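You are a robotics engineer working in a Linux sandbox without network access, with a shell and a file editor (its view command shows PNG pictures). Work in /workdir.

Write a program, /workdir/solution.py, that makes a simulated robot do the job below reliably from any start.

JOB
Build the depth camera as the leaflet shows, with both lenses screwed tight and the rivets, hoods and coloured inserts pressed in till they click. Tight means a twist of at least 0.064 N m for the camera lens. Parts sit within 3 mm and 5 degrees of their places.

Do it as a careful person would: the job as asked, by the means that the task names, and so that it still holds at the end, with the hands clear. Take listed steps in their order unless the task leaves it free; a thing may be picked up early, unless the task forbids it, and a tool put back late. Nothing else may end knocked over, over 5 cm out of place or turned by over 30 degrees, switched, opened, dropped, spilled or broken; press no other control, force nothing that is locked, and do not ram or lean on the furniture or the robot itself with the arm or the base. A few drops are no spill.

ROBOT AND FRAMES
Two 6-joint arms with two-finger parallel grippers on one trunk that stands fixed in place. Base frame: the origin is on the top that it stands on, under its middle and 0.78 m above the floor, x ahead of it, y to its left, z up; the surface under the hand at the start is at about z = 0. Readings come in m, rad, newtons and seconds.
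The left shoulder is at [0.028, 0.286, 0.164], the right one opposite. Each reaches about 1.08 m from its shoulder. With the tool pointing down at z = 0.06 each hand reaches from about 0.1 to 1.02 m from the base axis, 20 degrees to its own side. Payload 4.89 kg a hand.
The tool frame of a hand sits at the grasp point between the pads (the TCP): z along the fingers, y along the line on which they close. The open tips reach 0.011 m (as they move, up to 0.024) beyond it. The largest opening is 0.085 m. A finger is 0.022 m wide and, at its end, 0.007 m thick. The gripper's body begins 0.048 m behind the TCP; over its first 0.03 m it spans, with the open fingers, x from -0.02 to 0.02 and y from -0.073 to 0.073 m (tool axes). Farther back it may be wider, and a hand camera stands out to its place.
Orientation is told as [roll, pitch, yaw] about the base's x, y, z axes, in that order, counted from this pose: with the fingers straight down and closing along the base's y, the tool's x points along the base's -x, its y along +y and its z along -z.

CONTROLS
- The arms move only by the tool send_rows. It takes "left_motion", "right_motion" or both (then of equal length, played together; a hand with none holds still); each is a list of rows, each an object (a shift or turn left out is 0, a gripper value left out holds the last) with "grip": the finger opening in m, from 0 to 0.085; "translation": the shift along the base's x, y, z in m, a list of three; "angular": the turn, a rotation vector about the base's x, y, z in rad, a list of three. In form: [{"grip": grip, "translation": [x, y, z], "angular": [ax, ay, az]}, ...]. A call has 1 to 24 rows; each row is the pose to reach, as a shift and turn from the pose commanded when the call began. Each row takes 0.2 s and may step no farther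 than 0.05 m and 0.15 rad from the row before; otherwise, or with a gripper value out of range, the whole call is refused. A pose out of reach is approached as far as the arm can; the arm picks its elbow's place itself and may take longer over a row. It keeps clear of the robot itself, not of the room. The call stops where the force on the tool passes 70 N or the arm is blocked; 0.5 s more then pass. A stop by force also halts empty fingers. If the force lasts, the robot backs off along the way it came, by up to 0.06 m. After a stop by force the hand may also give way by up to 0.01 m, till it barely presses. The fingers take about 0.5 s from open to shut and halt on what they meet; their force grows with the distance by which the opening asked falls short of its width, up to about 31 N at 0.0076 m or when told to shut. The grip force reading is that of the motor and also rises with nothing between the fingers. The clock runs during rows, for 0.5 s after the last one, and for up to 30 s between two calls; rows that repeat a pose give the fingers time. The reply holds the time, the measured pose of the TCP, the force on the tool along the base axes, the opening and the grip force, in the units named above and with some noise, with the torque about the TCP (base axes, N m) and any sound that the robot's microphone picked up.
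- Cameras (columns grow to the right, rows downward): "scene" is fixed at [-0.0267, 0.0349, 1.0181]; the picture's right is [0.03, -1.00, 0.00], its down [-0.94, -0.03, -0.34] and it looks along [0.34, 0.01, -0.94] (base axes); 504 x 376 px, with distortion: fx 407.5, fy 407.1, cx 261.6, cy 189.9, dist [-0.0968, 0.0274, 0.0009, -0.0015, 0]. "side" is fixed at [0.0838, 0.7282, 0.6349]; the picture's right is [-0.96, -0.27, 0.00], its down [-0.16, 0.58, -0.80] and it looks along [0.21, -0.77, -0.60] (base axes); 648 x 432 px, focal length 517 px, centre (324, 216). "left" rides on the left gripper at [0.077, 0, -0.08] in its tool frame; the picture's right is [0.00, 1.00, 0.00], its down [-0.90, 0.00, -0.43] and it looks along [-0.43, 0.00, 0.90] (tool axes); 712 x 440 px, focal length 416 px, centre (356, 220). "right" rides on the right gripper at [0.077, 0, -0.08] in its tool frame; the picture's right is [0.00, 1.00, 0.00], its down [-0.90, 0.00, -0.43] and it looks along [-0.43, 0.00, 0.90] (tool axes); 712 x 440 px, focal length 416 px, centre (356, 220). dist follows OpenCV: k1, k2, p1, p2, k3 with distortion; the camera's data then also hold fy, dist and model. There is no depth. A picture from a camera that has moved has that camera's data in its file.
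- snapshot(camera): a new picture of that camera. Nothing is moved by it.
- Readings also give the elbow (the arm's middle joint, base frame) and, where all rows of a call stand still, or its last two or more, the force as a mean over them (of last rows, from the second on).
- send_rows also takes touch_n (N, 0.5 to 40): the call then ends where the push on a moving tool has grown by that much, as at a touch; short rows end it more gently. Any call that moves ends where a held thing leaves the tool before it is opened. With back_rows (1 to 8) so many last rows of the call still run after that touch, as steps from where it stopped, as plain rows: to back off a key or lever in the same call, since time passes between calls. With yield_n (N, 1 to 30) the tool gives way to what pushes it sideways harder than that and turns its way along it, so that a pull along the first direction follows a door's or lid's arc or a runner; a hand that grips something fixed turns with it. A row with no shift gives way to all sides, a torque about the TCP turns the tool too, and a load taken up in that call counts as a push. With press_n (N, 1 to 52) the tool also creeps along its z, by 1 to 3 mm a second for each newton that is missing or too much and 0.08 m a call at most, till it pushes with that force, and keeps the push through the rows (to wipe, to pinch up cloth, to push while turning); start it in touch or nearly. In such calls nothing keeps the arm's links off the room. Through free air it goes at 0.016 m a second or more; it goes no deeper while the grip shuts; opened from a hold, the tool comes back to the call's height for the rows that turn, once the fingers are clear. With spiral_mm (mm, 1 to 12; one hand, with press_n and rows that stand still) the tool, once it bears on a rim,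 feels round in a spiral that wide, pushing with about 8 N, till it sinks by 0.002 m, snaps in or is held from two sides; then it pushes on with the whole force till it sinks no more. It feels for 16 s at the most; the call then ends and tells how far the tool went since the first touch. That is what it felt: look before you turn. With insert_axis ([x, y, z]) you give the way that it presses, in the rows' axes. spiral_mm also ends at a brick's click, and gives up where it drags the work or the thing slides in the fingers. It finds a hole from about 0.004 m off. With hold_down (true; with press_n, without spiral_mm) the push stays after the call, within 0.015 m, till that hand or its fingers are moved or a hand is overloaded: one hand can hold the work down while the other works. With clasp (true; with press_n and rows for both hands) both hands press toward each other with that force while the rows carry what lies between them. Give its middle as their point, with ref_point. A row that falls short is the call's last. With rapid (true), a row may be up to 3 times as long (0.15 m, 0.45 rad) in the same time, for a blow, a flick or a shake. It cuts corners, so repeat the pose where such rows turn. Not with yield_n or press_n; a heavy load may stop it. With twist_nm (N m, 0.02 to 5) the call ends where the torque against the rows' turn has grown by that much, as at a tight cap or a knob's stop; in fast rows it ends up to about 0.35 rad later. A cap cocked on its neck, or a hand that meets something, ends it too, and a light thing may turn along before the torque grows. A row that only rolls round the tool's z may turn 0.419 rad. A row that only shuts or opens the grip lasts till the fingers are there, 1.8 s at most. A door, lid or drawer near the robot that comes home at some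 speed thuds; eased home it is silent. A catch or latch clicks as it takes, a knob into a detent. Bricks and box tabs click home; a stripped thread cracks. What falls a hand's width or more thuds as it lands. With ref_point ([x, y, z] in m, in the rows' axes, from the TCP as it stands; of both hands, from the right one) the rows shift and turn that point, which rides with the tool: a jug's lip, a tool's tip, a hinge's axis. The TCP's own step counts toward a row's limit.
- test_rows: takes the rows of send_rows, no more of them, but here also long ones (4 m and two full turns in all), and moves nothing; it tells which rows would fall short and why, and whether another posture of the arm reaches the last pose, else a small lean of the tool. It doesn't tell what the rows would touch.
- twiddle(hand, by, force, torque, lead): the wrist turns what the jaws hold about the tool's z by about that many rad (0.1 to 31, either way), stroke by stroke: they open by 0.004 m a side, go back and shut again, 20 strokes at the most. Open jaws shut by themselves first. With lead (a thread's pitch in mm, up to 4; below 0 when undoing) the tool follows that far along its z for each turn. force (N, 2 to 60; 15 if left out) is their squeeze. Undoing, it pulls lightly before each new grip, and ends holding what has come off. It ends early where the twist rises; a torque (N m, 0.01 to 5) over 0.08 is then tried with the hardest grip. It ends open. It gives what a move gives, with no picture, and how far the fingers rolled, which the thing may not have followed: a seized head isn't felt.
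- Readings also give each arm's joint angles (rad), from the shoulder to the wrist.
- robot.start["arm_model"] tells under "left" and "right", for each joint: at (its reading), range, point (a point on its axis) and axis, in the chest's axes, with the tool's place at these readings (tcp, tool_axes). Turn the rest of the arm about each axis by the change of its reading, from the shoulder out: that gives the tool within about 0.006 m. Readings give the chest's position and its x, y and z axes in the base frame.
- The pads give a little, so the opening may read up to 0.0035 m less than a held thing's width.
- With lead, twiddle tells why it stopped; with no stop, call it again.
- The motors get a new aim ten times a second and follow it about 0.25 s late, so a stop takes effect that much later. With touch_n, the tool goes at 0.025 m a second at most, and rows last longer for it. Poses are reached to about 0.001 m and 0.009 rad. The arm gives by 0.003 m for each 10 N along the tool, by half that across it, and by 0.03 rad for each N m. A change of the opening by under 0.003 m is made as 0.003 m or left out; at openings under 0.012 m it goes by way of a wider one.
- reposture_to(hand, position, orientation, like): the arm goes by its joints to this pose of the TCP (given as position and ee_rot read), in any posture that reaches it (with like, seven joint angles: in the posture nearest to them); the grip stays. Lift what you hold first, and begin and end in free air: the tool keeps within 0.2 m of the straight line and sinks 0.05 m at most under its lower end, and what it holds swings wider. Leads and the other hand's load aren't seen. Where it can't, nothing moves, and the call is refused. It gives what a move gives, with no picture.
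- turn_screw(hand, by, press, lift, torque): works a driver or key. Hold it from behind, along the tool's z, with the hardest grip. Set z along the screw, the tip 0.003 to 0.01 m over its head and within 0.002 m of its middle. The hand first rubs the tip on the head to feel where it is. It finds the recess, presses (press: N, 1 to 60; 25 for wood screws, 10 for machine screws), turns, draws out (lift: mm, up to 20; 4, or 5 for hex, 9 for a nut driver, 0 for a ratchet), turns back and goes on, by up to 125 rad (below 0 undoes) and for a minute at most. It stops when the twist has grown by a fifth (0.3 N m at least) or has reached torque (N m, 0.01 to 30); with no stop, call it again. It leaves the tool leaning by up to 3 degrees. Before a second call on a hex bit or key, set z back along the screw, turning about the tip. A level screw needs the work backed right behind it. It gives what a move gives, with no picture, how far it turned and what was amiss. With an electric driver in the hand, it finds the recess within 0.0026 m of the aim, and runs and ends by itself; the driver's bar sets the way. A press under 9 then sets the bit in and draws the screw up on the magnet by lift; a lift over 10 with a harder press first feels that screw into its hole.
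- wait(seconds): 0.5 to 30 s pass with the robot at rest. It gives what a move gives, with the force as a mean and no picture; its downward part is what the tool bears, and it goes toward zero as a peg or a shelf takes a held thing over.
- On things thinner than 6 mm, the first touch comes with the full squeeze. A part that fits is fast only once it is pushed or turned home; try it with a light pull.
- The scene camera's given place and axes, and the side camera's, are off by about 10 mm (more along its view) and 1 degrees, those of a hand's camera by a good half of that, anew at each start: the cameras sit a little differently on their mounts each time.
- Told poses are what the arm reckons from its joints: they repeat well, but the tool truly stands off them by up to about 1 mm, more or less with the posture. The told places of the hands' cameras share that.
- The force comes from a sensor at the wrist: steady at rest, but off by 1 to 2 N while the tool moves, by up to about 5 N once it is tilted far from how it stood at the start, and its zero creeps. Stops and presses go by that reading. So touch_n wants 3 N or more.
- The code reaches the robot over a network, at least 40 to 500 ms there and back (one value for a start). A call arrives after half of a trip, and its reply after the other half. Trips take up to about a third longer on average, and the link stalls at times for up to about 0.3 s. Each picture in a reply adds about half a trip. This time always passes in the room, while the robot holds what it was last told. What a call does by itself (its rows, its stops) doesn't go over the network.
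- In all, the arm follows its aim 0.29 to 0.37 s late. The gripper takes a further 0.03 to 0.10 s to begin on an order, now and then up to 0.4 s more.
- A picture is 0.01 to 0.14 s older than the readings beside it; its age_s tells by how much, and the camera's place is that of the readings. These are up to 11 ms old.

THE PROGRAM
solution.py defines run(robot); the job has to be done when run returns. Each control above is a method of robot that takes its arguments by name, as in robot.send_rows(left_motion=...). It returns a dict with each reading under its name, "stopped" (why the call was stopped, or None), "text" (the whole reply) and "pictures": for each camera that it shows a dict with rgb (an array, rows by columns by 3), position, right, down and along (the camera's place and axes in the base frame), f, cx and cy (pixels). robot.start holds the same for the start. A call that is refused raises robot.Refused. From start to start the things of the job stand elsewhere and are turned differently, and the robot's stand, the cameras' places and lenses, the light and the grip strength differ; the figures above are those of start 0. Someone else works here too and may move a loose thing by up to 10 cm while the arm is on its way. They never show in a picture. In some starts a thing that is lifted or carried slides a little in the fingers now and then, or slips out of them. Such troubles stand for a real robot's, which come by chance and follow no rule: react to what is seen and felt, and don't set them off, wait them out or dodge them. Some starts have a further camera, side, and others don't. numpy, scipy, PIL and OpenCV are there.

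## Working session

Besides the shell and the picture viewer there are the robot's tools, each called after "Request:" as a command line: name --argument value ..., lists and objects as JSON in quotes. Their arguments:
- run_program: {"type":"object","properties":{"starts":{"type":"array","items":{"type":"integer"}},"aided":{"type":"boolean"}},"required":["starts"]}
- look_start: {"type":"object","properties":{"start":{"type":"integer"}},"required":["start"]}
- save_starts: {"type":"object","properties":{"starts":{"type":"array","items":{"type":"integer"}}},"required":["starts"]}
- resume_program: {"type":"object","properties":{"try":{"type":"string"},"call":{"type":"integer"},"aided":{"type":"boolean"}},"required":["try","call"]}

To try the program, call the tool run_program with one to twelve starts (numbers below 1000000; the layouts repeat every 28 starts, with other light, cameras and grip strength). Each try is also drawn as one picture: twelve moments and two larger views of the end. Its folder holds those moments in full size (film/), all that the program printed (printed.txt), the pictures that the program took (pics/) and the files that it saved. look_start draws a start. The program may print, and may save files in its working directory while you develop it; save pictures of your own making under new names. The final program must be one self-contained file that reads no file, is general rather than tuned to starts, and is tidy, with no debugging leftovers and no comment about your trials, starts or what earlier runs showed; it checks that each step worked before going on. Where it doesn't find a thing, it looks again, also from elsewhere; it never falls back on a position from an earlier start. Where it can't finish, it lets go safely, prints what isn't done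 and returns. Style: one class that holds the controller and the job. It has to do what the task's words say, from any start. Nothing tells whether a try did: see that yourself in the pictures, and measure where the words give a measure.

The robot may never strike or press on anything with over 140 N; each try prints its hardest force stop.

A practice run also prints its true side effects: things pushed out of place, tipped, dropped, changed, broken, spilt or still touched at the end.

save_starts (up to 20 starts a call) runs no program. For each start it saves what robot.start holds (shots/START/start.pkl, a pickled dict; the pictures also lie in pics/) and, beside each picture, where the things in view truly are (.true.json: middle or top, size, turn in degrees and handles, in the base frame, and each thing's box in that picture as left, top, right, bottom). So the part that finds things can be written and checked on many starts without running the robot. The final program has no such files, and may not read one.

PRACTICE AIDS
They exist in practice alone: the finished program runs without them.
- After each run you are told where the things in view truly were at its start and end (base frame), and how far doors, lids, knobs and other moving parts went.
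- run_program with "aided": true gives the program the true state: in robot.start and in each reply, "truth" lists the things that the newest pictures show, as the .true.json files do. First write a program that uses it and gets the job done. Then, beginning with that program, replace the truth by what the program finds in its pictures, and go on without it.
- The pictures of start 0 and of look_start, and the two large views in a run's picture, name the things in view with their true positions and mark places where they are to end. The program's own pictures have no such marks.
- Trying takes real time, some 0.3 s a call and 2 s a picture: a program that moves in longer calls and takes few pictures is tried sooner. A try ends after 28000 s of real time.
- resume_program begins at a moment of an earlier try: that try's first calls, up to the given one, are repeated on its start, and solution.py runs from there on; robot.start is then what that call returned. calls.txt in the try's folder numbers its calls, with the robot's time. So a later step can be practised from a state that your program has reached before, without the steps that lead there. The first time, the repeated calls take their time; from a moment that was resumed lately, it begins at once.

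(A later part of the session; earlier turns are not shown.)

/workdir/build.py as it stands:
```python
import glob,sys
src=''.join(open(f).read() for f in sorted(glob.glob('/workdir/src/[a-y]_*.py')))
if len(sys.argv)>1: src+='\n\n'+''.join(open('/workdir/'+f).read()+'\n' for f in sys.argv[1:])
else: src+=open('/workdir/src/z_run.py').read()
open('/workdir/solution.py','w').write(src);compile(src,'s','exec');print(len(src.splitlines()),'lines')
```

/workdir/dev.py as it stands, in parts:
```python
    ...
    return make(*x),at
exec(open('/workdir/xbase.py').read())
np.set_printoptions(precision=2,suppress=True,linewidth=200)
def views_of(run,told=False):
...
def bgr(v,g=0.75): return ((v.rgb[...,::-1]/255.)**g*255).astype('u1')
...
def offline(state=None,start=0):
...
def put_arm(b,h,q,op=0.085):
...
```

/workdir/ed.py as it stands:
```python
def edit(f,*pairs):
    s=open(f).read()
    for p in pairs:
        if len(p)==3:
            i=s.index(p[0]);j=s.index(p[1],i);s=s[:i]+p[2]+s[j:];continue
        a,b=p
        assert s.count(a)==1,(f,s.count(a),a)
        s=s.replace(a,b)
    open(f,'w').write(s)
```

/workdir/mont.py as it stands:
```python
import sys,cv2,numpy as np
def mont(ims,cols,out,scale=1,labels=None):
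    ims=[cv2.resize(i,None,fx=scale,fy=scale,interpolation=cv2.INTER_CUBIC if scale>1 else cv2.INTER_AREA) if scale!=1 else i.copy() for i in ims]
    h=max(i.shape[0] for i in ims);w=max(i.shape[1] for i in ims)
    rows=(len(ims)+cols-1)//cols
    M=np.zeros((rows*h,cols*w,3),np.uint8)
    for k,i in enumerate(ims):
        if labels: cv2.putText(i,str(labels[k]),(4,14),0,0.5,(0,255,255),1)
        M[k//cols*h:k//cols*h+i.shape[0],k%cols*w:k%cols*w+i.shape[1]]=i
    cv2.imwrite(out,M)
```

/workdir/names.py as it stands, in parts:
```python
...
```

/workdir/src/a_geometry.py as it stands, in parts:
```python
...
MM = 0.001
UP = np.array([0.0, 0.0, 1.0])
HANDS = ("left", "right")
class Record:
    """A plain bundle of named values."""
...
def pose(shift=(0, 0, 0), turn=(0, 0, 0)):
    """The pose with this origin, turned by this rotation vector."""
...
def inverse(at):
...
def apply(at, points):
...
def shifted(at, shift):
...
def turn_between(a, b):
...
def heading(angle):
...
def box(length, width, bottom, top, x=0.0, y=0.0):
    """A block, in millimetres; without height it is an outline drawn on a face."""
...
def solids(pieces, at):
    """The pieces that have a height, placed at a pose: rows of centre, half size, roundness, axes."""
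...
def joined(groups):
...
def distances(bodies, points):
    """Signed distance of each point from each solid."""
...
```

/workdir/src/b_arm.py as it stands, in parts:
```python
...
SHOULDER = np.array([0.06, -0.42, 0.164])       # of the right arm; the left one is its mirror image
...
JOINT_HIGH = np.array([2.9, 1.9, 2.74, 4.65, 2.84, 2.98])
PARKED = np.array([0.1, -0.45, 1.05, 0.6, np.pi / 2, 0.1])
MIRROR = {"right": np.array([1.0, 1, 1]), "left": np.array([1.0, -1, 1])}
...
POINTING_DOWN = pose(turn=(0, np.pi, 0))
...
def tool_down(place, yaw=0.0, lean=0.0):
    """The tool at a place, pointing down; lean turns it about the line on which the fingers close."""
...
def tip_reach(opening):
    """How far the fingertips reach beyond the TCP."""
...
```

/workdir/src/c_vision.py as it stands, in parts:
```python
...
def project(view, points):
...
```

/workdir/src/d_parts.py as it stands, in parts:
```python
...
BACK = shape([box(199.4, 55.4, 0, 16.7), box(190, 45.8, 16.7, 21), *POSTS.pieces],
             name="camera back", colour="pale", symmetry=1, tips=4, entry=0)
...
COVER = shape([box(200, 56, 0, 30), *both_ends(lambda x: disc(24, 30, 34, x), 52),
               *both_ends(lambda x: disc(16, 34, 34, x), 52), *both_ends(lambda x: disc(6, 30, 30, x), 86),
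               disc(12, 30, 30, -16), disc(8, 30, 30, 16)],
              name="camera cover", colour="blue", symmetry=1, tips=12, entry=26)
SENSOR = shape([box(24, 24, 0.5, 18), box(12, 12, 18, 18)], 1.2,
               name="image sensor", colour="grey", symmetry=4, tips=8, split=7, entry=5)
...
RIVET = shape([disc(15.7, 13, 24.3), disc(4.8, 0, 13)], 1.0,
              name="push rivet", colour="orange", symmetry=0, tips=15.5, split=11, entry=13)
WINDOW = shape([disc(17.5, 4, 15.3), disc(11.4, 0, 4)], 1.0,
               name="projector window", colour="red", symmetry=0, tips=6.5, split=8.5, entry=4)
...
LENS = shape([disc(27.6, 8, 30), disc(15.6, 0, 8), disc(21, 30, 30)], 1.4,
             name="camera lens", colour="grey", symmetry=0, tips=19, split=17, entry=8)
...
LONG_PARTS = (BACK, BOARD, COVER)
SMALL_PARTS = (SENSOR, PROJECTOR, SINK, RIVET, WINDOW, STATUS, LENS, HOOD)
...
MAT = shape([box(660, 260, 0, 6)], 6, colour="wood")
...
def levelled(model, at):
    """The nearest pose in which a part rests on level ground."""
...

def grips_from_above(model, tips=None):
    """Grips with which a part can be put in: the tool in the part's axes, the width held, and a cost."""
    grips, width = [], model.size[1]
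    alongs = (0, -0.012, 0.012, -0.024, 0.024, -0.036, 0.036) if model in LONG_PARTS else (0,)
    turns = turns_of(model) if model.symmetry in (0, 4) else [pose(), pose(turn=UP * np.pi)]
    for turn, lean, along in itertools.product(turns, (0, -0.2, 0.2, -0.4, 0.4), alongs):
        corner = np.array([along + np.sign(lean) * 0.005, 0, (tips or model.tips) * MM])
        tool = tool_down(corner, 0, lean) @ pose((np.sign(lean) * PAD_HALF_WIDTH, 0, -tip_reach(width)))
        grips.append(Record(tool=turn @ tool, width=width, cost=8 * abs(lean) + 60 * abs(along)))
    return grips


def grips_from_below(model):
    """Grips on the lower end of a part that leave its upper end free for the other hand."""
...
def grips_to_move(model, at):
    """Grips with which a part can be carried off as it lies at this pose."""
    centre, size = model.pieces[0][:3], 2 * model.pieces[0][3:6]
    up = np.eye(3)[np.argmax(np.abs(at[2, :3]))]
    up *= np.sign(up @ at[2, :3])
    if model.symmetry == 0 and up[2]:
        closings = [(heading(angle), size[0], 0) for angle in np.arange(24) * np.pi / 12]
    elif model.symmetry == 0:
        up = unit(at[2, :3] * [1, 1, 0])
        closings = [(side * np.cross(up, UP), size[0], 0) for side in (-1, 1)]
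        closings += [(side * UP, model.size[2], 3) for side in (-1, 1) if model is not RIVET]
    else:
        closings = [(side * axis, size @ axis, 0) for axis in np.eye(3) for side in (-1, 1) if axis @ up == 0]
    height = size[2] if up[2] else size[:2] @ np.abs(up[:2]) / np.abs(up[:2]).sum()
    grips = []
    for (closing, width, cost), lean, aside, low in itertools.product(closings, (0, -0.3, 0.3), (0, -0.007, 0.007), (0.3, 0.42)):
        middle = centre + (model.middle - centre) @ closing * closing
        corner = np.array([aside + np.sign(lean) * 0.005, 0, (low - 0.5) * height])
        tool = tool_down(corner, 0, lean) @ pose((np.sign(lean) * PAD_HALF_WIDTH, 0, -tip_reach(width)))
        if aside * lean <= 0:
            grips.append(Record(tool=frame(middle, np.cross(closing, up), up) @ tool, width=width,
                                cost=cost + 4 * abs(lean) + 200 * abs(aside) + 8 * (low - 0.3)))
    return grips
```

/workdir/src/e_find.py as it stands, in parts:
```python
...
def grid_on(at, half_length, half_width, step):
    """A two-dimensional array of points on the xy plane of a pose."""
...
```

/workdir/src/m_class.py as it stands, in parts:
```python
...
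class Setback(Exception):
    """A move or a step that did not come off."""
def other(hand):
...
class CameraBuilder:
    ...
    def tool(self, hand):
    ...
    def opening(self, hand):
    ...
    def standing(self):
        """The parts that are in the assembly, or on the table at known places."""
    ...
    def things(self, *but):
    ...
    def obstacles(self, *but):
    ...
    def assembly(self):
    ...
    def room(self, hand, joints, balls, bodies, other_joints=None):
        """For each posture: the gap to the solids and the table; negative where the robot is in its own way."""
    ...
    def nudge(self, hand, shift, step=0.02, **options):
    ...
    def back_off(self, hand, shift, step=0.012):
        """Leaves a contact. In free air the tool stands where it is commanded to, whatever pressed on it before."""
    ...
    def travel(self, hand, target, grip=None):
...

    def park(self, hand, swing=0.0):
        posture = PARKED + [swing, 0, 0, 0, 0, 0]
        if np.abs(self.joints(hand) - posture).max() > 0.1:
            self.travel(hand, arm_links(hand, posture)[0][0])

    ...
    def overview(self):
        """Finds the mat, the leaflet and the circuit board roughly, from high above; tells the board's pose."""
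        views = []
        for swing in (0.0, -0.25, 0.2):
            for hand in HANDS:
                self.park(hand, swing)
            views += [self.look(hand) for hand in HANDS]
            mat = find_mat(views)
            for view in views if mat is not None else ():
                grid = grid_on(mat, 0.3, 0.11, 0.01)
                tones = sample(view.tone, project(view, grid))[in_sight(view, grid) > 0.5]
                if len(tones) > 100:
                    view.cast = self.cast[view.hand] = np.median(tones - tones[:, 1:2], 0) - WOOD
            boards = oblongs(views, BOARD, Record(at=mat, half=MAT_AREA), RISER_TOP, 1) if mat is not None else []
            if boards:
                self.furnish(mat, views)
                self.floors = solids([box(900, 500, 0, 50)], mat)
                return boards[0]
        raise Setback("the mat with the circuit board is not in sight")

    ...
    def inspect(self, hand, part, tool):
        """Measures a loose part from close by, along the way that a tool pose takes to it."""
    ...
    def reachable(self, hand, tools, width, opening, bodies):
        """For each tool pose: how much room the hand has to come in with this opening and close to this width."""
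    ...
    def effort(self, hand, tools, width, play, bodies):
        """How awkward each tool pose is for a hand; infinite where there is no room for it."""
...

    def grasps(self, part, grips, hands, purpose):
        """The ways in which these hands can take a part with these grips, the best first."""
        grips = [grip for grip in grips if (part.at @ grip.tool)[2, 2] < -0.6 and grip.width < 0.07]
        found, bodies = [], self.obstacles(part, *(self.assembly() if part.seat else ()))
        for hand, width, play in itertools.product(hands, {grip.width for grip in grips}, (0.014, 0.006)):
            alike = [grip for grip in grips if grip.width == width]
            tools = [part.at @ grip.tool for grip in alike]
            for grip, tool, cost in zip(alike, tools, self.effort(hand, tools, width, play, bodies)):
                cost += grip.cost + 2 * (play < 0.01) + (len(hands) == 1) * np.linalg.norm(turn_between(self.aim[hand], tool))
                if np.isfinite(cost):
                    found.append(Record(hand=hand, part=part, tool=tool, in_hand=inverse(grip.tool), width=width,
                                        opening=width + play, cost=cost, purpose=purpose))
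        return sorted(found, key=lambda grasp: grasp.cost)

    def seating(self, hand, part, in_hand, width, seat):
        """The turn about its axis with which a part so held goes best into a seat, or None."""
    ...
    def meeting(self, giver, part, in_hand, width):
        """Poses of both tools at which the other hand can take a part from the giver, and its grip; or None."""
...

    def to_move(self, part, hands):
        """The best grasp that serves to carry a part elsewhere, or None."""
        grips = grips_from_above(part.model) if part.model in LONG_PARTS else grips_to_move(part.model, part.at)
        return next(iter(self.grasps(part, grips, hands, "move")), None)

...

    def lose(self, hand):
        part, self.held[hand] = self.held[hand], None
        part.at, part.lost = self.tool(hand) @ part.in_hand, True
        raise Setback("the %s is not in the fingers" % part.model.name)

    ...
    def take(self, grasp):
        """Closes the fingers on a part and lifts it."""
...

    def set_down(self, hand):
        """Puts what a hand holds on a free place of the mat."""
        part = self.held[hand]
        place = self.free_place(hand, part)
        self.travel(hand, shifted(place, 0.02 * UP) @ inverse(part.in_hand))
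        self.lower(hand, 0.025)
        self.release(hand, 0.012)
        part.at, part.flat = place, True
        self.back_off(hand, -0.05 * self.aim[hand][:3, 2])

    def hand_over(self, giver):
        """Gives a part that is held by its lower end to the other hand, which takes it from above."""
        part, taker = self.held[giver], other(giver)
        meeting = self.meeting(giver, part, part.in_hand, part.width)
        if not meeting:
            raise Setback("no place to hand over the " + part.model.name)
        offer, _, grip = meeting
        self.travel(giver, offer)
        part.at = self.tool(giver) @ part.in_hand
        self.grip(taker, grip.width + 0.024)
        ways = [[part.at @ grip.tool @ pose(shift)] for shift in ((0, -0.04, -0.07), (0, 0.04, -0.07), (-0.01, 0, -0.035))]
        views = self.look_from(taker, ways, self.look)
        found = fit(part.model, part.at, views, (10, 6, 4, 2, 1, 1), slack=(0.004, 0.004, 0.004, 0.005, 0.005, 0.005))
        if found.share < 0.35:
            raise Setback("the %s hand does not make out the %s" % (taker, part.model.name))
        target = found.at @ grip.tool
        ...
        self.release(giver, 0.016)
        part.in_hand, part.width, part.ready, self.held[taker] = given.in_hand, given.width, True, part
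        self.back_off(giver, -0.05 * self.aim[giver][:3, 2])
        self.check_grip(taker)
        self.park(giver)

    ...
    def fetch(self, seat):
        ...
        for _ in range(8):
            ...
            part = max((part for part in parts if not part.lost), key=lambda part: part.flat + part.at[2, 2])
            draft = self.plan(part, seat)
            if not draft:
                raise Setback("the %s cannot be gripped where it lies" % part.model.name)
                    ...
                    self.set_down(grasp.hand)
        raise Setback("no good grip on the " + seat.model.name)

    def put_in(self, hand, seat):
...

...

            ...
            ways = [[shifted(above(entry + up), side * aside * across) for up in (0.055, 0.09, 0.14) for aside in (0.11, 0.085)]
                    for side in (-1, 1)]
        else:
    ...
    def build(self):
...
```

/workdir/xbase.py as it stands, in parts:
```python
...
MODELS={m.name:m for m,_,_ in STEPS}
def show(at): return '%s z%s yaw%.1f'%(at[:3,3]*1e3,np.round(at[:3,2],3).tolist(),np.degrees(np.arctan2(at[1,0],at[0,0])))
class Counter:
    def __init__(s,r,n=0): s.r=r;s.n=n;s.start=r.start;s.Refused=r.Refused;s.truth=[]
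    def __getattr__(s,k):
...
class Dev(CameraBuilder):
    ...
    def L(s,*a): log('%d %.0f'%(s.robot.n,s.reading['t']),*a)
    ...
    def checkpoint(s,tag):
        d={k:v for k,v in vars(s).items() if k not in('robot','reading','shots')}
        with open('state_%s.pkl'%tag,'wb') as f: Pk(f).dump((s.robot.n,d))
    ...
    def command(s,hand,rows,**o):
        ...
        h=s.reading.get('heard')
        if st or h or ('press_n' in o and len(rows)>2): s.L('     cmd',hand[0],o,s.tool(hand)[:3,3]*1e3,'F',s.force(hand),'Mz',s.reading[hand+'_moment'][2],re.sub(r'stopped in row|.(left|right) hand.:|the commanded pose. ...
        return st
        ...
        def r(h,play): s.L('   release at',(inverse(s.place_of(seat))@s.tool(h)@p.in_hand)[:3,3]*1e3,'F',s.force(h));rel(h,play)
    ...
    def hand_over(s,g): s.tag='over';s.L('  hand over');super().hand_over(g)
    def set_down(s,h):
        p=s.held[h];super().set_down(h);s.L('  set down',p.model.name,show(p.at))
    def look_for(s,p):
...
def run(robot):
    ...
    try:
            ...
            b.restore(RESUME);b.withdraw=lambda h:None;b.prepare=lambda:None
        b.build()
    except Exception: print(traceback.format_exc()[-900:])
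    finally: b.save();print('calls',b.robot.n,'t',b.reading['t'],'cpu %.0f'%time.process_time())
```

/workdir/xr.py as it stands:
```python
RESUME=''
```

```bash
cd /workdir && cp -r src src_031 && cat > t.py <<'E'
from ed import edit
edit('src/b_arm.py',("PARKED = np.array([0.1, -0.45, 1.05, 0.6, np.pi / 2, 0.1])","PARKED = np.array([0.8, -0.4, 1.0, 0.6, np.pi / 2, 0.1])"))
edit('src/d_parts.py',
("def grips_from_above(model, tips=None):","def grips_from_above(model, tips=None, span=3):"),
("""    alongs = (0, -0.012, 0.012, -0.024, 0.024, -0.036, 0.036) if model in LONG_PARTS else (0,)
""","""    alongs = np.arange(-span, span + 1) * 0.012 if model in LONG_PARTS else (0,)
"""),
('''    """Grips with which a part can be carried off as it lies at this pose."""
''','''    """Grips with which a part can be carried off as it lies at this pose."""
    if model in LONG_PARTS:
        return grips_from_above(model, span=7)
'''),
("for side in (-1, 1) if model is not RIVET]","for side in (-1, 1)]"),
("(side * UP, model.size[2], 3)","(side * UP, model.size[2], 9 if model is RIVET else 3)"),
("""    for (closing, width, cost), lean, aside, low in itertools.product(closings, (0, -0.3, 0.3), (0, -0.007, 0.007), (0.3, 0.42)):
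""","""    leans = np.arange(-3, 4) * 0.3
    for (closing, width, cost), lean, aside, low in itertools.product(closings, leans, (0, -0.007, 0.007), (0.3, 0.42)):
"""),
("corner = np.array([aside + np.sign(lean) * 0.005, 0, (low - 0.5) * height])","corner = np.array([aside + (lean and 0.0015 / np.tan(lean)), 0, (low - 0.5) * height])"),
("        if aside * lean <= 0:","        if aside == 0 or aside * lean <= 0 and abs(lean) < 0.5:"))
edit('src/m_class.py',
("""    def park(self, hand, swing=0.0):
        posture = PARKED + [swing, 0, 0, 0, 0, 0]
""","""    def park(self, hand, swing=PARKED[0]):
        posture = np.array([swing, *PARKED[1:]])
"""),
("for swing in (0.0, -0.25, 0.2):","for swing in (0.1, -0.15, 0.3):"),
("    def grasps(self, part, grips, hands, purpose):","    def grasps(self, part, grips, hands, purpose, ignored=()):"),
("self.obstacles(part, *(self.assembly() if part.seat else ()))","self.obstacles(part, *ignored)"),
("    def to_move(self, part, hands):","    def lose(self, hand):",'''    def to_move(self, part, hands, ignored=()):
        """The best grasp that serves to carry a part elsewhere, or None."""
        return next(iter(self.grasps(part, grips_to_move(part.model, part.at), hands, "move", ignored)), None)

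    def plan(self, part, seat, hands=HANDS):
        """The next grasp that brings a part nearer to its seat; its purpose is "seat", "hand over" or "move"."""
        model, upright, best = part.model, part.at[2, 2] > 0.8, None
        if upright and (part.flat or model in LONG_PARTS):
            best = next((grasp for grasp in self.grasps(part, grips_from_above(model), hands, "seat")[:40] if model is BACK
                         or self.seating(grasp.hand, part, grasp.in_hand, grasp.width, seat) is not None), None)
        elif part.flat and model in SMALL_PARTS:
            best = next((grasp for grasp in self.grasps(part, grips_from_below(model), hands, "hand over")[:8]
                         if self.meeting(grasp.hand, part, grasp.in_hand, grasp.width)), None)
        return best or self.to_move(part, hands)

    def clearing(self, part):
        """A grasp on a loose neighbour that is in the way of the fingers that would take a part; or None."""
        loose = [one for one in self.standing() if one is not part and not one.seat]
        wish = self.to_move(part, HANDS, loose)
        for one in loose if wish else ():
            if self.reachable(wish.hand, [wish.tool], wish.width, wish.opening, solids(one.model.pieces, one.at))[0] < MM:
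                grasp = self.to_move(one, HANDS)
                if grasp:
                    return grasp
        return None

    def free_place(self, hand, part, shunned=None):
        """A pose on the mat, well clear of other things, at which a hand can put down what it holds."""
        model = part.model
        rest = levelled(model, part.at)
        rest = shifted(rest, -apply(rest, model.middle) * [1, 1, 0])
        rest = shifted(rest, (MAT.height - apply(rest, model.points)[:, 2].min()) * UP)
        spots = grid_on(self.mat, 0.29 - model.radius, 0.09, 0.01).reshape(-1, 3) * [1, 1, 0]
        wish = self.mat[:3, 3] * [1, 0.3, 0]
        if model in LONG_PARTS:
            yaws = turn_between(rest, self.mat)[2] + np.array([0, np.pi])
        else:
            yaws, wish = np.arange(8) * np.pi / 4, (wish + self.aim[hand][:3, 3]) / 2
        awkward = 4 * np.linalg.norm((spots - wish) * [2, 1, 0], axis=1)
        keep_off = [(SHOULDER * MIRROR[one], 0.25) for one in HANDS] + ([(shunned.at[:3, 3], 0.15)] if shunned else [])
        for point, far in keep_off:
            awkward += 100 * np.maximum(0, far - np.linalg.norm((spots - point)[:, :2], axis=1))
        others = joined([self.floors[1:], self.leaflet, self.things()])
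        places, costs = [], []
        for yaw in yaws:
            at = pose(turn=yaw * UP) @ rest
            rim = apply(at, model.points[::len(model.points) // 70 + 1])
            gaps = np.array([distances(others, rim + spot).min() for spot in spots])
            cost = 200 * np.maximum(0, 0.045 - gaps) + awkward
            best = [k for k in np.argsort(cost)[:25] if gaps[k] > 0.004]
            places += [shifted(at, spots[k]) for k in best]
            costs += list(cost[best])
        if places:
            costs += 0.5 * self.effort(hand, np.array(places) @ inverse(part.in_hand), self.opening(hand), 0.012, self.obstacles()[1:])
        if not places or np.isinf(costs.min()):
            raise Setback("no free place for the " + model.name)
        return places[np.argmin(costs)]

    # ------------------------------------------------------------ handling

'''),
("""    def set_down(self, hand):""","""    def set_down(self, hand, shunned=None):"""),
("place = self.free_place(hand, part)","place = self.free_place(hand, part, shunned)"),
("""    def hand_over(self, giver):""",'''    def drag(self, part):
        """Puts the fingertips on a part that is hemmed in, and draws it toward where there is more room."""
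        model, others = part.model, joined([self.floors[1:], self.leaflet, self.keep_out, self.things(part)])
        points = apply(part.at, model.points[::len(model.points) // 150 + 1])
        top = np.append(apply(part.at, model.middle)[:2], points[:, 2].max())
        ways = [0.04 * heading(angle) for angle in np.arange(16) * np.pi / 8]
        way = max(ways, key=lambda way: sum(distances(others, points + share * way).min() for share in (0.1, 0.4, 1))
                  - 0.1 * np.linalg.norm(top + way - self.mat[:3, 3]))
        tools = np.array([tool_down(top, yaw, lean) @ pose((0, 0, -tip_reach(0.004)))
                          for yaw in np.arange(12) * np.pi / 6 for lean in (0, -0.4, 0.4)])
        costs = np.array([sum(self.effort(hand, shifted(tools, shift), 0.004, 0, self.obstacles(part)) for shift in (0 * way, way))
                          for hand in HANDS])
        if np.isinf(costs.min()):
            raise Setback("the %s cannot be reached where it lies" % model.name)
        side, best = np.unravel_index(np.argmin(costs), costs.shape)
        hand = HANDS[side]
        self.park(other(hand))
        self.travel(hand, shifted(tools[best], 0.02 * UP), 0.0)
        if self.nudge(hand, -0.03 * UP, 0.0015, touch_n=3):
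            self.nudge(hand, way, 0.003, press_n=5)
        self.back_off(hand, 0.05 * UP)
        part.at, part.lost = shifted(part.at, way), True

    def hand_over(self, giver):'''),
("""        part.in_hand, part.width, part.ready, self.held[taker] = given.in_hand, given.width, True, part
""","""        part.in_hand, part.width, part.ready, self.held[taker] = given.in_hand, given.width, True, part
        part.at = POINTING_DOWN @ part.in_hand
"""),
("            draft = self.plan(part, seat)\n","        raise Setback(\"no good grip on the \"",'''            draft = self.plan(part, seat) or self.clearing(part)
            if not draft:
                self.drag(part)
                continue
            self.inspect(draft.hand, draft.part, draft.tool)
            grasp = self.plan(part, seat, [draft.hand]) if draft.part is part else self.to_move(draft.part, [draft.hand])
            if grasp:
                self.take(grasp)
                if grasp.purpose == "hand over":
                    self.hand_over(grasp.hand)
                elif grasp.purpose == "move":
                    self.set_down(grasp.hand, None if grasp.part is part else part)
'''))
edit('xbase.py',("    def set_down(s,h):\n        p=s.held[h];super().set_down(h)","    def drag(s,p): s.L('  drag',p.model.name,show(p.at));super().drag(p);s.L('  dragged',show(p.at))\n    def set_down(s,h,*a):\n        p=s.held[h];super().set_down(h,*a)"),
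("('press_n' in o and len(rows)>2)","'press_n' in o"))
E
python t.py && cat > t.py <<'E'
exec(open('dev.py').read())
from truthtab import things
b=offline('031_start5/state_3.pkl',5)
for h in HANDS: put_arm(b,h,PARKED)
part=[p for p in b.parts if p.model is SENSOR and not p.seat][0]
def desc(g): return g and '%s %s cost %.1f lean %.2f'%(g.purpose,g.hand,g.cost,np.arccos(-g.tool[2,2]))
t=time.time();print(desc(b.plan(part,b.seats[3])),time.time()-t)
b.floors=solids([box(900,1200,0,6,600)],pose());b.leaflet=b.keep_out=joined([])
keep=b.assembly()
for s in range(28):
    for t in things(s):
        c=np.array(t['centre'])
        if t['name'] in MODELS and MODELS[t['name']] in SMALL_PARTS and (c[0]<0.21 and abs(c[1])>0.22 or c[0]<0.14):
            m=MODELS[t['name']];res=[]
            for yaw in ([0,0.5,1] if t['tilt']<45 and m.symmetry else [0] if t['tilt']<45 or t['tilt']>170 else [0,.8,1.6,2.4]):
                at=pose(c,(0,-np.radians(t['tilt']),0))@pose(turn=yaw*UP)@pose(-m.middle) if t['tilt']<45 else pose(c,yaw*UP)@pose(turn=(0,np.radians(t['tilt']),0))@pose(-m.middle)
                p=Record(model=m,at=at,lost=False,flat=not 5<t['tilt']<45,seat=None,ready=False);b.parts=keep+[p]
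                res.append(desc(b.plan(p,[x for x in b.seats if x.model is m][0])))
            print(s,t['name'],c*1e3,t['tilt'],res)
E
time python t.py
```

```text
move left cost 3.7 lean 0.58 0.20649170875549316
1 push rivet [ 187. -259.   19.] 180 ['hand over right cost -0.2 lean 0.55']
1 camera lens [ 171. -323.   21.] 0 ['seat left cost 2.1 lean 0.00']
1 push rivet [ 121. -173.    8.] 92 ['hand over left cost 2.2 lean 0.03', 'hand over left cost 2.5 lean 0.03', 'hand over left cost 2.7 lean 0.03', 'hand over right cost 5.0 lean 0.26']
5 image sensor [156. 279.  13.] 21 ['move right cost 3.7 lean 0.07', 'move left cost 4.3 lean 0.52', 'move right cost 5.6 lean 0.20']
5 push rivet [113. -24.   8.] 92 ['move right cost 2.7 lean 0.33', 'move right cost 4.1 lean 0.63', 'move right cost 12.1 lean 0.30', 'move right cost 3.8 lean 0.57']
5 push rivet [110.  16.   8.] 92 ['move left cost 2.8 lean 0.33', 'move left cost 2.3 lean 0.33', 'move left cost 13.0 lean 0.60', 'move left cost 5.7 lean 0.87']
6 image sensor [193. 253.  15.] 0 ['move left cost 1.0 lean 0.30', 'move left cost 2.2 lean 0.30', 'move right cost 5.3 lean 0.00']
6 push rivet [ 178. -326.   19.] 180 ['hand over right cost -0.4 lean 0.55']
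7 camera lens [204. 231.  15.] 0 [None]
8 image sensor [169. 234.  15.] 0 ['move left cost 3.0 lean 0.30', 'move left cost 2.3 lean 0.30', 'move left cost 0.8 lean 0.30']
8 camera lens [ 209. -229.   21.] 0 ['seat right cost 0.9 lean 0.20']
9 lens hood [173. 328.  23.] 0 ['seat left cost 3.0 lean 0.40']
10 image sensor [204. 237.  13.] 19 [None, None, None]
11 image sensor [169. 327.  15.] 0 ['move left cost 2.4 lean 0.60', 'move left cost 2.3 lean 0.60', 'move left cost 2.1 lean 0.60']
11 push rivet [ 192. -255.   14.] 92 ['hand over left cost 2.6 lean 0.03', 'hand over left cost 2.9 lean 0.03', 'hand over left cost 3.1 lean 0.03', 'hand over left cost 2.9 lean 0.03']
11 lens hood [203. 252.  23.] 0 ['seat left cost 1.1 lean 0.20']
11 status lens [ 125. -291.   12.] 92 ['hand over right cost 4.8 lean 0.52', 'move right cost 2.5 lean 0.63', 'hand over left cost 8.2 lean 0.52', 'move right cost 5.4 lean 0.60']
12 camera lens [ 207. -382.   21.] 0 ['seat right cost 2.3 lean 0.40']
13 heat sink [178. 366.  14.] 22 ['move right cost 7.4 lean 0.52', None, 'move left cost 6.0 lean 0.60']
13 push rivet [126. -89.   8.] 92 ['hand over right cost 0.9 lean 0.03', 'hand over right cost 1.1 lean 0.03', 'hand over right cost 1.3 lean 0.03', 'hand over left cost 5.9 lean 0.26']
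13 push rivet [ 188. -324.    8.] 92 [None, None, None, None]
13 projector window [172. 224.  14.] 0 ['move left cost 3.7 lean 0.30']
15 push rivet [ 187. -360.   19.] 180 ['hand over right cost -0.5 lean 0.55']
15 camera lens [ 204. -283.   21.] 0 ['seat right cost 0.8 lean 0.20']
16 push rivet [ 187. -318.    8.] 92 [None, None, None, None]
17 heat sink [202. 269.  11.] 25 ['move left cost 4.8 lean 0.46', None, None]
19 camera lens [ 180. -309.   14.] 90 ['move left cost 3.4 lean 0.00', 'move left cost 3.2 lean 0.00', 'hand over left cost 4.8 lean 0.00', 'hand over left cost 7.5 lean 0.00']
20 lens hood [ 169. -350.   23.] 0 ['seat left cost 6.2 lean 0.40']
22 dot projector [139. 146.   9.] 90 ['hand over left cost 0.5 lean 0.00', 'hand over right cost 7.1 lean 0.26', 'hand over left cost 6.0 lean 0.26', 'move left cost 2.5 lean 0.00']
22 lens hood [165. 368.  23.] 0 ['seat right cost 6.5 lean 0.40']
23 lens hood [202. 249.  23.] 0 ['seat left cost 1.2 lean 0.20']
24 dot projector [202. 348.   9.] 0 ['seat right cost 4.0 lean 0.00']
25 dot projector [164. 224.  15.] 0 ['seat left cost 2.3 lean 0.20']
25 lens hood [187. 318.  23.] 0 ['seat right cost 1.7 lean 0.00']
27 lens hood [ 205. -403.   20.] 11 ['move right cost 2.1 lean 0.42']
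real	0m25.651s
user	0m26.888s
sys	0m0.436s
```

```bash
cd /workdir && sed -i 's/b.floors=solids(\[box(900,1200,0,6,600)\],pose())/b.floors=solids([box(900,1200,0,6,660)],pose());b.move_assembly(b.parts[0],pose((0.33,0,0.006),UP*1.57))/' t.py && python t.py | grep -E "None|cost [6-9]|cost 1[0-9]"
```

```text
5 push rivet [113. -24.   8.] 92 ['move right cost 2.7 lean 0.33', 'move right cost 4.1 lean 0.63', 'move right cost 12.1 lean 0.30', 'move right cost 3.8 lean 0.57']
5 push rivet [110.  16.   8.] 92 ['move left cost 2.8 lean 0.33', 'move left cost 2.3 lean 0.33', 'move left cost 13.0 lean 0.60', 'move left cost 5.7 lean 0.87']
11 status lens [ 125. -291.   12.] 92 ['hand over right cost 4.8 lean 0.52', 'move right cost 2.5 lean 0.63', 'hand over left cost 8.2 lean 0.52', 'hand over left cost 4.4 lean 0.26']
13 heat sink [178. 366.  14.] 22 ['move right cost 7.4 lean 0.52', 'move left cost 4.3 lean 0.77', 'move left cost 3.8 lean 0.60']
19 camera lens [ 180. -309.   14.] 90 ['hand over left cost 4.5 lean 0.26', 'move right cost 2.3 lean 0.60', 'hand over left cost 3.7 lean 0.00', 'hand over left cost 7.3 lean 0.00']
20 lens hood [ 169. -350.   23.] 0 ['seat left cost 6.2 lean 0.40']
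22 lens hood [165. 368.  23.] 0 ['seat right cost 6.5 lean 0.40']
```

```bash
cd /workdir && python - <<'E'
from ed import edit
edit('xbase.py',("        b.build()\n","        if 'hook' in globals(): hook(b)\n        b.build()\n"))
E
cat > mk.sh <<'E'
#!/bin/bash
# mk.sh [state file under runs/] [hook file]
echo "RESUME='$1'" > xr.py; python build.py xbase.py xr.py $2
E
cat > xh.py <<'E'
def hook(b):
    cover=[p for p in b.parts if p.model is COVER][0]
    cover.at=pose((0.2644,0.0572,0.0058),UP*np.radians(-87.6));b.robot.n=258
    g=b.plan(cover,b.seats[6]);b.L('plan',g and (g.purpose,g.cost),'assembly',show(b.parts[0].at))
    for p in (cover,[p for p in b.parts if p.model is WINDOW][0],[p for p in b.parts if p.model is LENS][0]):
        b.drag(p);b.look_for(p)
E
./mk.sh 031_start1/state_6.pkl xh.py; python names.py; sed -n 255,260p runs/031_start1/calls.txt | cut -c1-200
```

```text
1950 lines
unused persistent_id
unused persistent_load
attrs? set()
255 474.4 s snapshot
256 476.1 s send_rows
257 477.3 s send_rows
258 479.4 s send_rows
259 485.0 s send_rows
260 489.7 s send_rows
```

Request:
resume_program --try "031_start1" --call 258 --aided true

```text
start 1: the program ran to its end; ended at 480 s after 1 calls; force stops 0; side effects: none; picture: runs/032_start1/film.png
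truly, at the start (base frame, m): camera back middle [0.154, 0.029, 0.026], turned -112.0 degrees; circuit board middle [0.382, 0.002, 0.018], turned -90.0 degrees; image sensor middle [0.392, 0.129, 0.015], turned 160.0 degrees; image sensor middle [0.297, 0.008, 0.015], turned -114.0 degrees; dot projector middle [0.163, -0.1, 0.015], turned 82.0 degrees; heat sink middle [0.3, -0.085, 0.015], turned 61.0 degrees; camera cover middle [0.384, -0.21, 0.023], turned 91.0 degrees; push rivet middle [0.187, -0.259, 0.019], turned -17.0 degrees; camera lens middle [0.171, -0.323, 0.021], turned -63.0 degrees; lens hood middle [0.291, 0.194, 0.023], turned 88.0 degrees; push rivet middle [0.121, -0.173, 0.008], turned 31.0 degrees; camera lens middle [0.398, -0.353, 0.021], turned 75.0 degrees; lens hood middle [0.423, -0.449, 0.02], turned -96.0 degrees; projector window middle [0.179, 0.207, 0.014], turned 142.0 degrees; camera leaflet middle [0.525, 0.075, 0.133], turned -90.0 degrees; letter r middle [0.591, -0.404, 0.072], turned -101.0 degrees
truly, at the end (base frame, m): camera back middle [0.203, 0.045, 0.027], turned -90.0 degrees; circuit board middle [0.203, 0.045, 0.031], turned -90.0 degrees; image sensor middle [0.202, 0.097, 0.039], turned 90.0 degrees; image sensor middle [0.203, -0.007, 0.039], turned 1.0 degrees; dot projector middle [0.203, 0.061, 0.039], turned 172.0 degrees; heat sink middle [0.203, 0.029, 0.039], turned -90.0 degrees; camera cover middle [0.265, 0.057, 0.023], turned -88.0 degrees; push rivet middle [0.187, -0.259, 0.019], turned -17.0 degrees; camera lens middle [0.171, -0.323, 0.021], turned -63.0 degrees; lens hood middle [0.291, 0.194, 0.023], turned 88.0 degrees; push rivet middle [0.121, -0.173, 0.008], turned 31.0 degrees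; camera lens middle [0.398, -0.353, 0.021], turned 75.0 degrees; lens hood middle [0.423, -0.449, 0.02], turned -97.0 degrees; projector window middle [0.179, 0.207, 0.014], turned 142.0 degrees; camera kit board middle [0.292, -0.118, 0.01], turned -90.0 degrees; camera leaflet middle [0.525, 0.075, 0.133], turned -90.0 degrees
ame,show(p.at));super().drag(p);s.L('  dragged',show(p.at))
                                                         ~~~~~~~~~~~~^^^
  File "solution.py", line 1582, in drag
    self.park(other(hand))
    ~~~~~~~~~^^^^^^^^^^^^^
  File "solution.py", line 1169, in park
    self.travel(hand, arm_links(hand, posture)[0][0])
    ~~~~~~~~~~~^^^^^^^^^^^^^^^^^^^^^^^^^^^^^^^^^^^^^^
  File "solution.py", line 1155, in travel
    stopped = self.send(hand, poses + [target] * 2, grip)
  File "solution.py", line 1062, in send
    stopped = self.command(hand, rows, **options)
  File "solution.py", line 1876, in command
    try: st=super().command(hand,rows,**o)
            ~~~~~~~~~~~~~~~^^^^^^^^^^^^^^^
  File "solution.py", line 1043, in command
    raise Setback("a move was refused: %s" % refusal) from refusal
<run_path>.Setback: a move was refused: row 1 steps farther than a row can; nothing moved

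calls 258 t 479.4 cpu 1
```

```bash
cd /workdir && sed -i 's/    cover.at=/    b.aim={h:b.tool(h) for h in HANDS};cover.at=/' xh.py && ./mk.sh 031_start1/state_6.pkl xh.py; cat runs/032_start1/log.txt
```

```text
1950 lines
258 479 plan None assembly [202.7  44.8   6.2] z[0.0, 0.001, 1.0] yaw-89.7
258 479   drag camera cover [264.4  57.2   5.8] z[0.0, 0.0, 1.0] yaw-87.6
258 479 a move was refused: row 1 steps farther than a row can; nothing moved r [177.   56.7 209.3] rows 1 None since grip 71.0 None
```

Request:
resume_program --try "031_start1" --call 258 --aided true

```text
start 1: the program ran to its end; ended at 500 s after 5 calls; force stops 0; side effects: none; picture: runs/033_start1/film.png
truly, at the start (base frame, m): camera back middle [0.154, 0.029, 0.026], turned -112.0 degrees; circuit board middle [0.382, 0.002, 0.018], turned -90.0 degrees; image sensor middle [0.392, 0.129, 0.015], turned 160.0 degrees; image sensor middle [0.297, 0.008, 0.015], turned -114.0 degrees; dot projector middle [0.163, -0.1, 0.015], turned 82.0 degrees; heat sink middle [0.3, -0.085, 0.015], turned 61.0 degrees; camera cover middle [0.384, -0.21, 0.023], turned 91.0 degrees; push rivet middle [0.187, -0.259, 0.019], turned -17.0 degrees; camera lens middle [0.171, -0.323, 0.021], turned -63.0 degrees; lens hood middle [0.291, 0.194, 0.023], turned 88.0 degrees; push rivet middle [0.121, -0.173, 0.008], turned 31.0 degrees; camera lens middle [0.398, -0.353, 0.021], turned 75.0 degrees; lens hood middle [0.423, -0.449, 0.02], turned -96.0 degrees; projector window middle [0.179, 0.207, 0.014], turned 142.0 degrees; camera leaflet middle [0.525, 0.075, 0.133], turned -90.0 degrees; letter r middle [0.591, -0.404, 0.072], turned -101.0 degrees
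truly, at the end (base frame, m): camera back middle [0.203, 0.045, 0.027], turned -90.0 degrees; circuit board middle [0.203, 0.045, 0.031], turned -90.0 degrees; image sensor middle [0.202, 0.097, 0.039], turned 90.0 degrees; image sensor middle [0.203, -0.007, 0.039], turned 1.0 degrees; dot projector middle [0.203, 0.061, 0.039], turned 172.0 degrees; heat sink middle [0.203, 0.029, 0.039], turned -90.0 degrees; camera cover middle [0.292, 0.029, 0.023], turned -88.0 degrees; push rivet middle [0.187, -0.259, 0.019], turned -17.0 degrees; camera lens middle [0.171, -0.323, 0.021], turned -63.0 degrees; lens hood middle [0.291, 0.194, 0.023], turned 88.0 degrees; push rivet middle [0.121, -0.173, 0.008], turned 31.0 degrees; camera lens middle [0.398, -0.353, 0.021], turned 75.0 degrees; lens hood middle [0.423, -0.449, 0.02], turned -97.0 degrees; projector window middle [0.179, 0.207, 0.014], turned 142.0 degrees; status lens middle [0.345, -0.414, 0.012], turned 24.0 degrees; camera kit board middle [0.292, -0.118, 0.01], turned -90.0 degrees
      ~~~~^^^
  File "solution.py", line 1949, in hook
    b.drag(p);b.look_for(p)
              ~~~~~~~~~~^^^
  File "solution.py", line 1927, in look_for
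    s.tag='search';s.L('  look for',p.model.name);super().look_for(p);s.L('  found',show(p.at),s.err(p.model,p.at),'lost',[q.model.name for q in s.parts if q.lost])
                                                  ~~~~~~~~~~~~~~~~^^^
  File "solution.py", line 1328, in look_for
    views = self.scan(hands, spots[distances(self.leaflet, spots).min(1) > 0.01], far, 3, most)
  File "solution.py", line 1218, in scan
    offers = [offer for hand in hands for offer in self.vantages(hand, spots, far)]
                                                   ~~~~~~~~~~~~~^^^^^^^^^^^^^^^^^^
  File "solution.py", line 1198, in vantages
    picture = self.robot.start["pictures"][hand]
              ~~~~~~~~~~~~~~~~~~~~~~~~~~~~^^^^^^
KeyError: 'left'

calls 263 t 499.5 cpu 1
```

```bash
cd /workdir && python - <<'E'
from ed import edit
edit('xbase.py',("s.start=r.start;","s.start={**r.start,'pictures':{h:r.start.get('pictures',{}).get(h,dict(f=416.,cx=356.,cy=220.)) for h in HANDS}};"))
E
./mk.sh 031_start1/state_6.pkl xh.py
```

```text
1950 lines
```

Request:
resume_program --try "031_start1" --call 258 --aided true

```text
start 1: the program ran to its end; ended at 614 s after 48 calls; force stops 0; side effects: none; picture: runs/034_start1/film.png
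truly, at the start (base frame, m): camera back middle [0.154, 0.029, 0.026], turned -112.0 degrees; circuit board middle [0.382, 0.002, 0.018], turned -90.0 degrees; image sensor middle [0.392, 0.129, 0.015], turned 160.0 degrees; image sensor middle [0.297, 0.008, 0.015], turned -114.0 degrees; dot projector middle [0.163, -0.1, 0.015], turned 82.0 degrees; heat sink middle [0.3, -0.085, 0.015], turned 61.0 degrees; camera cover middle [0.384, -0.21, 0.023], turned 91.0 degrees; push rivet middle [0.187, -0.259, 0.019], turned -17.0 degrees; camera lens middle [0.171, -0.323, 0.021], turned -63.0 degrees; lens hood middle [0.291, 0.194, 0.023], turned 88.0 degrees; push rivet middle [0.121, -0.173, 0.008], turned 31.0 degrees; camera lens middle [0.398, -0.353, 0.021], turned 75.0 degrees; lens hood middle [0.423, -0.449, 0.02], turned -96.0 degrees; projector window middle [0.179, 0.207, 0.014], turned 142.0 degrees; camera leaflet middle [0.525, 0.075, 0.133], turned -90.0 degrees; letter r middle [0.591, -0.404, 0.072], turned -101.0 degrees
truly, at the end (base frame, m): camera back middle [0.203, 0.045, 0.027], turned -90.0 degrees; circuit board middle [0.203, 0.045, 0.031], turned -90.0 degrees; image sensor middle [0.202, 0.097, 0.039], turned 90.0 degrees; image sensor middle [0.203, -0.007, 0.039], turned 1.0 degrees; dot projector middle [0.203, 0.061, 0.039], turned 172.0 degrees; heat sink middle [0.203, 0.029, 0.039], turned -90.0 degrees; camera cover middle [0.292, 0.03, 0.023], turned -88.0 degrees; push rivet middle [0.187, -0.259, 0.019], turned -17.0 degrees; camera lens middle [0.171, -0.323, 0.021], turned -63.0 degrees; lens hood middle [0.291, 0.194, 0.023], turned 88.0 degrees; push rivet middle [0.121, -0.173, 0.008], turned 31.0 degrees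; camera lens middle [0.395, -0.342, 0.021], turned 66.0 degrees; lens hood middle [0.423, -0.449, 0.02], turned -97.0 degrees; projector window middle [0.178, 0.226, 0.009], turned -179.0 degrees; status lens middle [0.345, -0.414, 0.012], turned 24.0 degrees; letter m middle [0.511, -0.188, 0.03], turned -98.0 degrees
: self.fill(seat), 10) for seat in self.seats)
        ~~~~~~~~~~~~^^^^^^^^^^^^^^^^^^^^^^^^^^^^^
  File "solution.py", line 1859, in persist
    return super().persist(action,min(tries,DEVTRIES))
           ~~~~~~~~~~~~~~~^^^^^^^^^^^^^^^^^^^^^^^^^^^^
  File "solution.py", line 1816, in persist
    action()
    ~~~~~~^^
  File "solution.py", line 1826, in <lambda>
    all(self.persist(lambda: self.fill(seat), 10) for seat in self.seats)
                             ~~~~~~~~~^^^^^^
  File "solution.py", line 1886, in fill
    if not os.path.exists('state_%d.pkl'%k): s.checkpoint(k)
                                             ~~~~~~~~~~~~^^^
  File "solution.py", line 1867, in checkpoint
    with open('state_%s.pkl'%tag,'wb') as f: Pk(f).dump((s.robot.n,d))
                                             ~~~~~~~~~~^^^^^^^^^^^^^^^
AttributeError: Can't get local object 'run.<locals>.<lambda>'

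calls 306 t 613.9 cpu 84
```

```bash
cd /workdir && cat runs/034_start1/log.txt | cut -c1-200; python - <<'E'
from ed import edit
edit('xbase.py',("not in('robot','reading','shots')","not in('robot','reading','shots') and not callable(v)"))
E
```

```text
258 479 plan None assembly [202.7  44.8   6.2] z[0.0, 0.001, 1.0] yaw-89.7
258 479   drag camera cover [264.4  57.2   5.8] z[0.0, 0.0, 1.0] yaw-87.6
261 494      cmd l {'touch_n': 3} [264.5  57.1  58.6] F [-0.1 -0.7  1. ] Mz 0.01  20  ;  
262 498      cmd l {'press_n': 5} [292.6  29.2  58.6] F [-2.7  0.7  5.4] Mz 0.0  
263 500   dragged [292.7  28.9   5.8] z[0.0, 0.0, 1.0] yaw-87.6
263 500   look for camera cover
275 527   found [292.1  30.    5.9] z[0.0, -0.0, 1.0] yaw-87.8 err[ 0.1 -0.  -0.1] tilt 0/0 lost []
275 527   drag projector window [178.8 207.    6.2] z[-0.0, 0.0, 1.0] yaw0.3
278 544      cmd l {'touch_n': 3} [188.4 206.   46.4] F [ 0.6 -0.9  1.2] Mz 0.0  15  ;  
279 548      cmd l {'press_n': 5} [184.2 246.1  37. ] F [ 0.8 -1.3  0.5] Mz -0.03  
280 550   dragged [178.8 247.    6.2] z[-0.0, 0.0, 1.0] yaw0.3
280 550   look for projector window
291 574   found [178.6 217.6   8.9] z[-0.008, 0.999, -0.035] yaw-89.9 err[ 0.5 -0.7 -0.3] tilt 92/92 lost []
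291 574   drag camera lens [ 397.7 -352.8    6.9] z[-0.0, 0.0, 1.0] yaw-0.0
293 586      cmd r {'touch_n': 3} [ 396.9 -351.7   59.5] F [-0.3 -0.1  0.8] Mz 0.03  18  ;  
294 590      cmd r {'press_n': 5} [ 381.5 -314.8   50.6] F [-0.4  0.1  0.3] Mz 0.03  
295 592   dragged [ 382.4 -315.9    6.9] z[-0.0, 0.0, 1.0] yaw-0.0
295 592   look for camera lens
306 614   found [203.8  56.1  49. ] z[0.996, 0.093, -0.0] yaw95.5 err[ 47.7 380.5  28. ] tilt 90/0 lost []
```

```bash
cd /workdir && cat > t.py <<'E'
exec(open('dev.py').read())
V=[v for v in views_of('034') if v.n>295]
print(len(V))
ims=[]
for v in V:
    im=bgr(v);p=project(v,np.array([0.395,-0.342,0.021]));cv2.circle(im,tuple(p.astype(int)),40,(0,255,255),1);ims.append(cv2.resize(im,None,fx=.7,fy=.7))
while len(ims)%3: ims.append(0*ims[0])
cv2.imwrite('view/a.png',np.vstack([np.hstack(ims[k:k+3]) for k in range(0,len(ims),3)]))
b=offline('031_start1/state_6.pkl',1)
for v in V: v.cast=v.extra['cast'];v.mat=b.mat
for p in b.parts: print(p.model.name,p.lost,show(p.at) if p.at is not None else None)
print(b.floors[:,:6]*1e3)
E
python t.py
```

```text
5
camera back False [202.66  44.8    6.23] z[0.0, 0.001, 1.0] yaw-89.7
circuit board False [202.66  44.82  27.23] z[0.0, 0.001, 1.0] yaw-89.7
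image sensor False [202.89  -7.18  30.28] z[0.0, 0.001, 1.0] yaw-179.7
image sensor False [202.43  96.82  30.19] z[0.0, 0.001, 1.0] yaw0.3
dot projector False [202.59  60.82  30.22] z[0.0, 0.001, 1.0] yaw90.3
heat sink False [202.73  28.82  30.25] z[0.0, 0.001, 1.0] yaw-89.7
camera cover False [ 383.64 -209.88    6.33] z[-0.0, -0.0, 1.0] yaw90.8
push rivet False [ 186.69 -258.93   31.81] z[0.0, -0.0, -1.0] yaw-0.0
push rivet False [ 113.97 -162.79    8.99] z[0.515, -0.857, -0.035] yaw122.3
projector window False [178.83 207.01   6.2 ] z[-0.0, 0.0, 1.0] yaw0.3
status lens False [ 340.01 -407.35   13.32] z[0.592, -0.805, -0.035] yaw143.8
camera lens False [ 397.71 -352.83    6.87] z[-0.0, 0.0, 1.0] yaw-0.0
camera lens False [ 170.71 -322.86    7.12] z[-0.0, -0.0, 1.0] yaw0.2
lens hood False [290.88 194.21   6.16] z[-0.0, -0.0, 1.0] yaw0.0
lens hood False [ 419.67 -446.81    4.73] z[0.163, -0.154, 0.975] yaw0.7
[[ 291.29 -118.17    3.24  330.    130.      3.  ]
 [ 381.77   58.68    9.95    5.     30.      4.  ]
 [ 381.65  -55.32   10.05    5.     30.      4.  ]
 [ 206.77 -362.81   14.15   60.     12.      6.5 ]]
```

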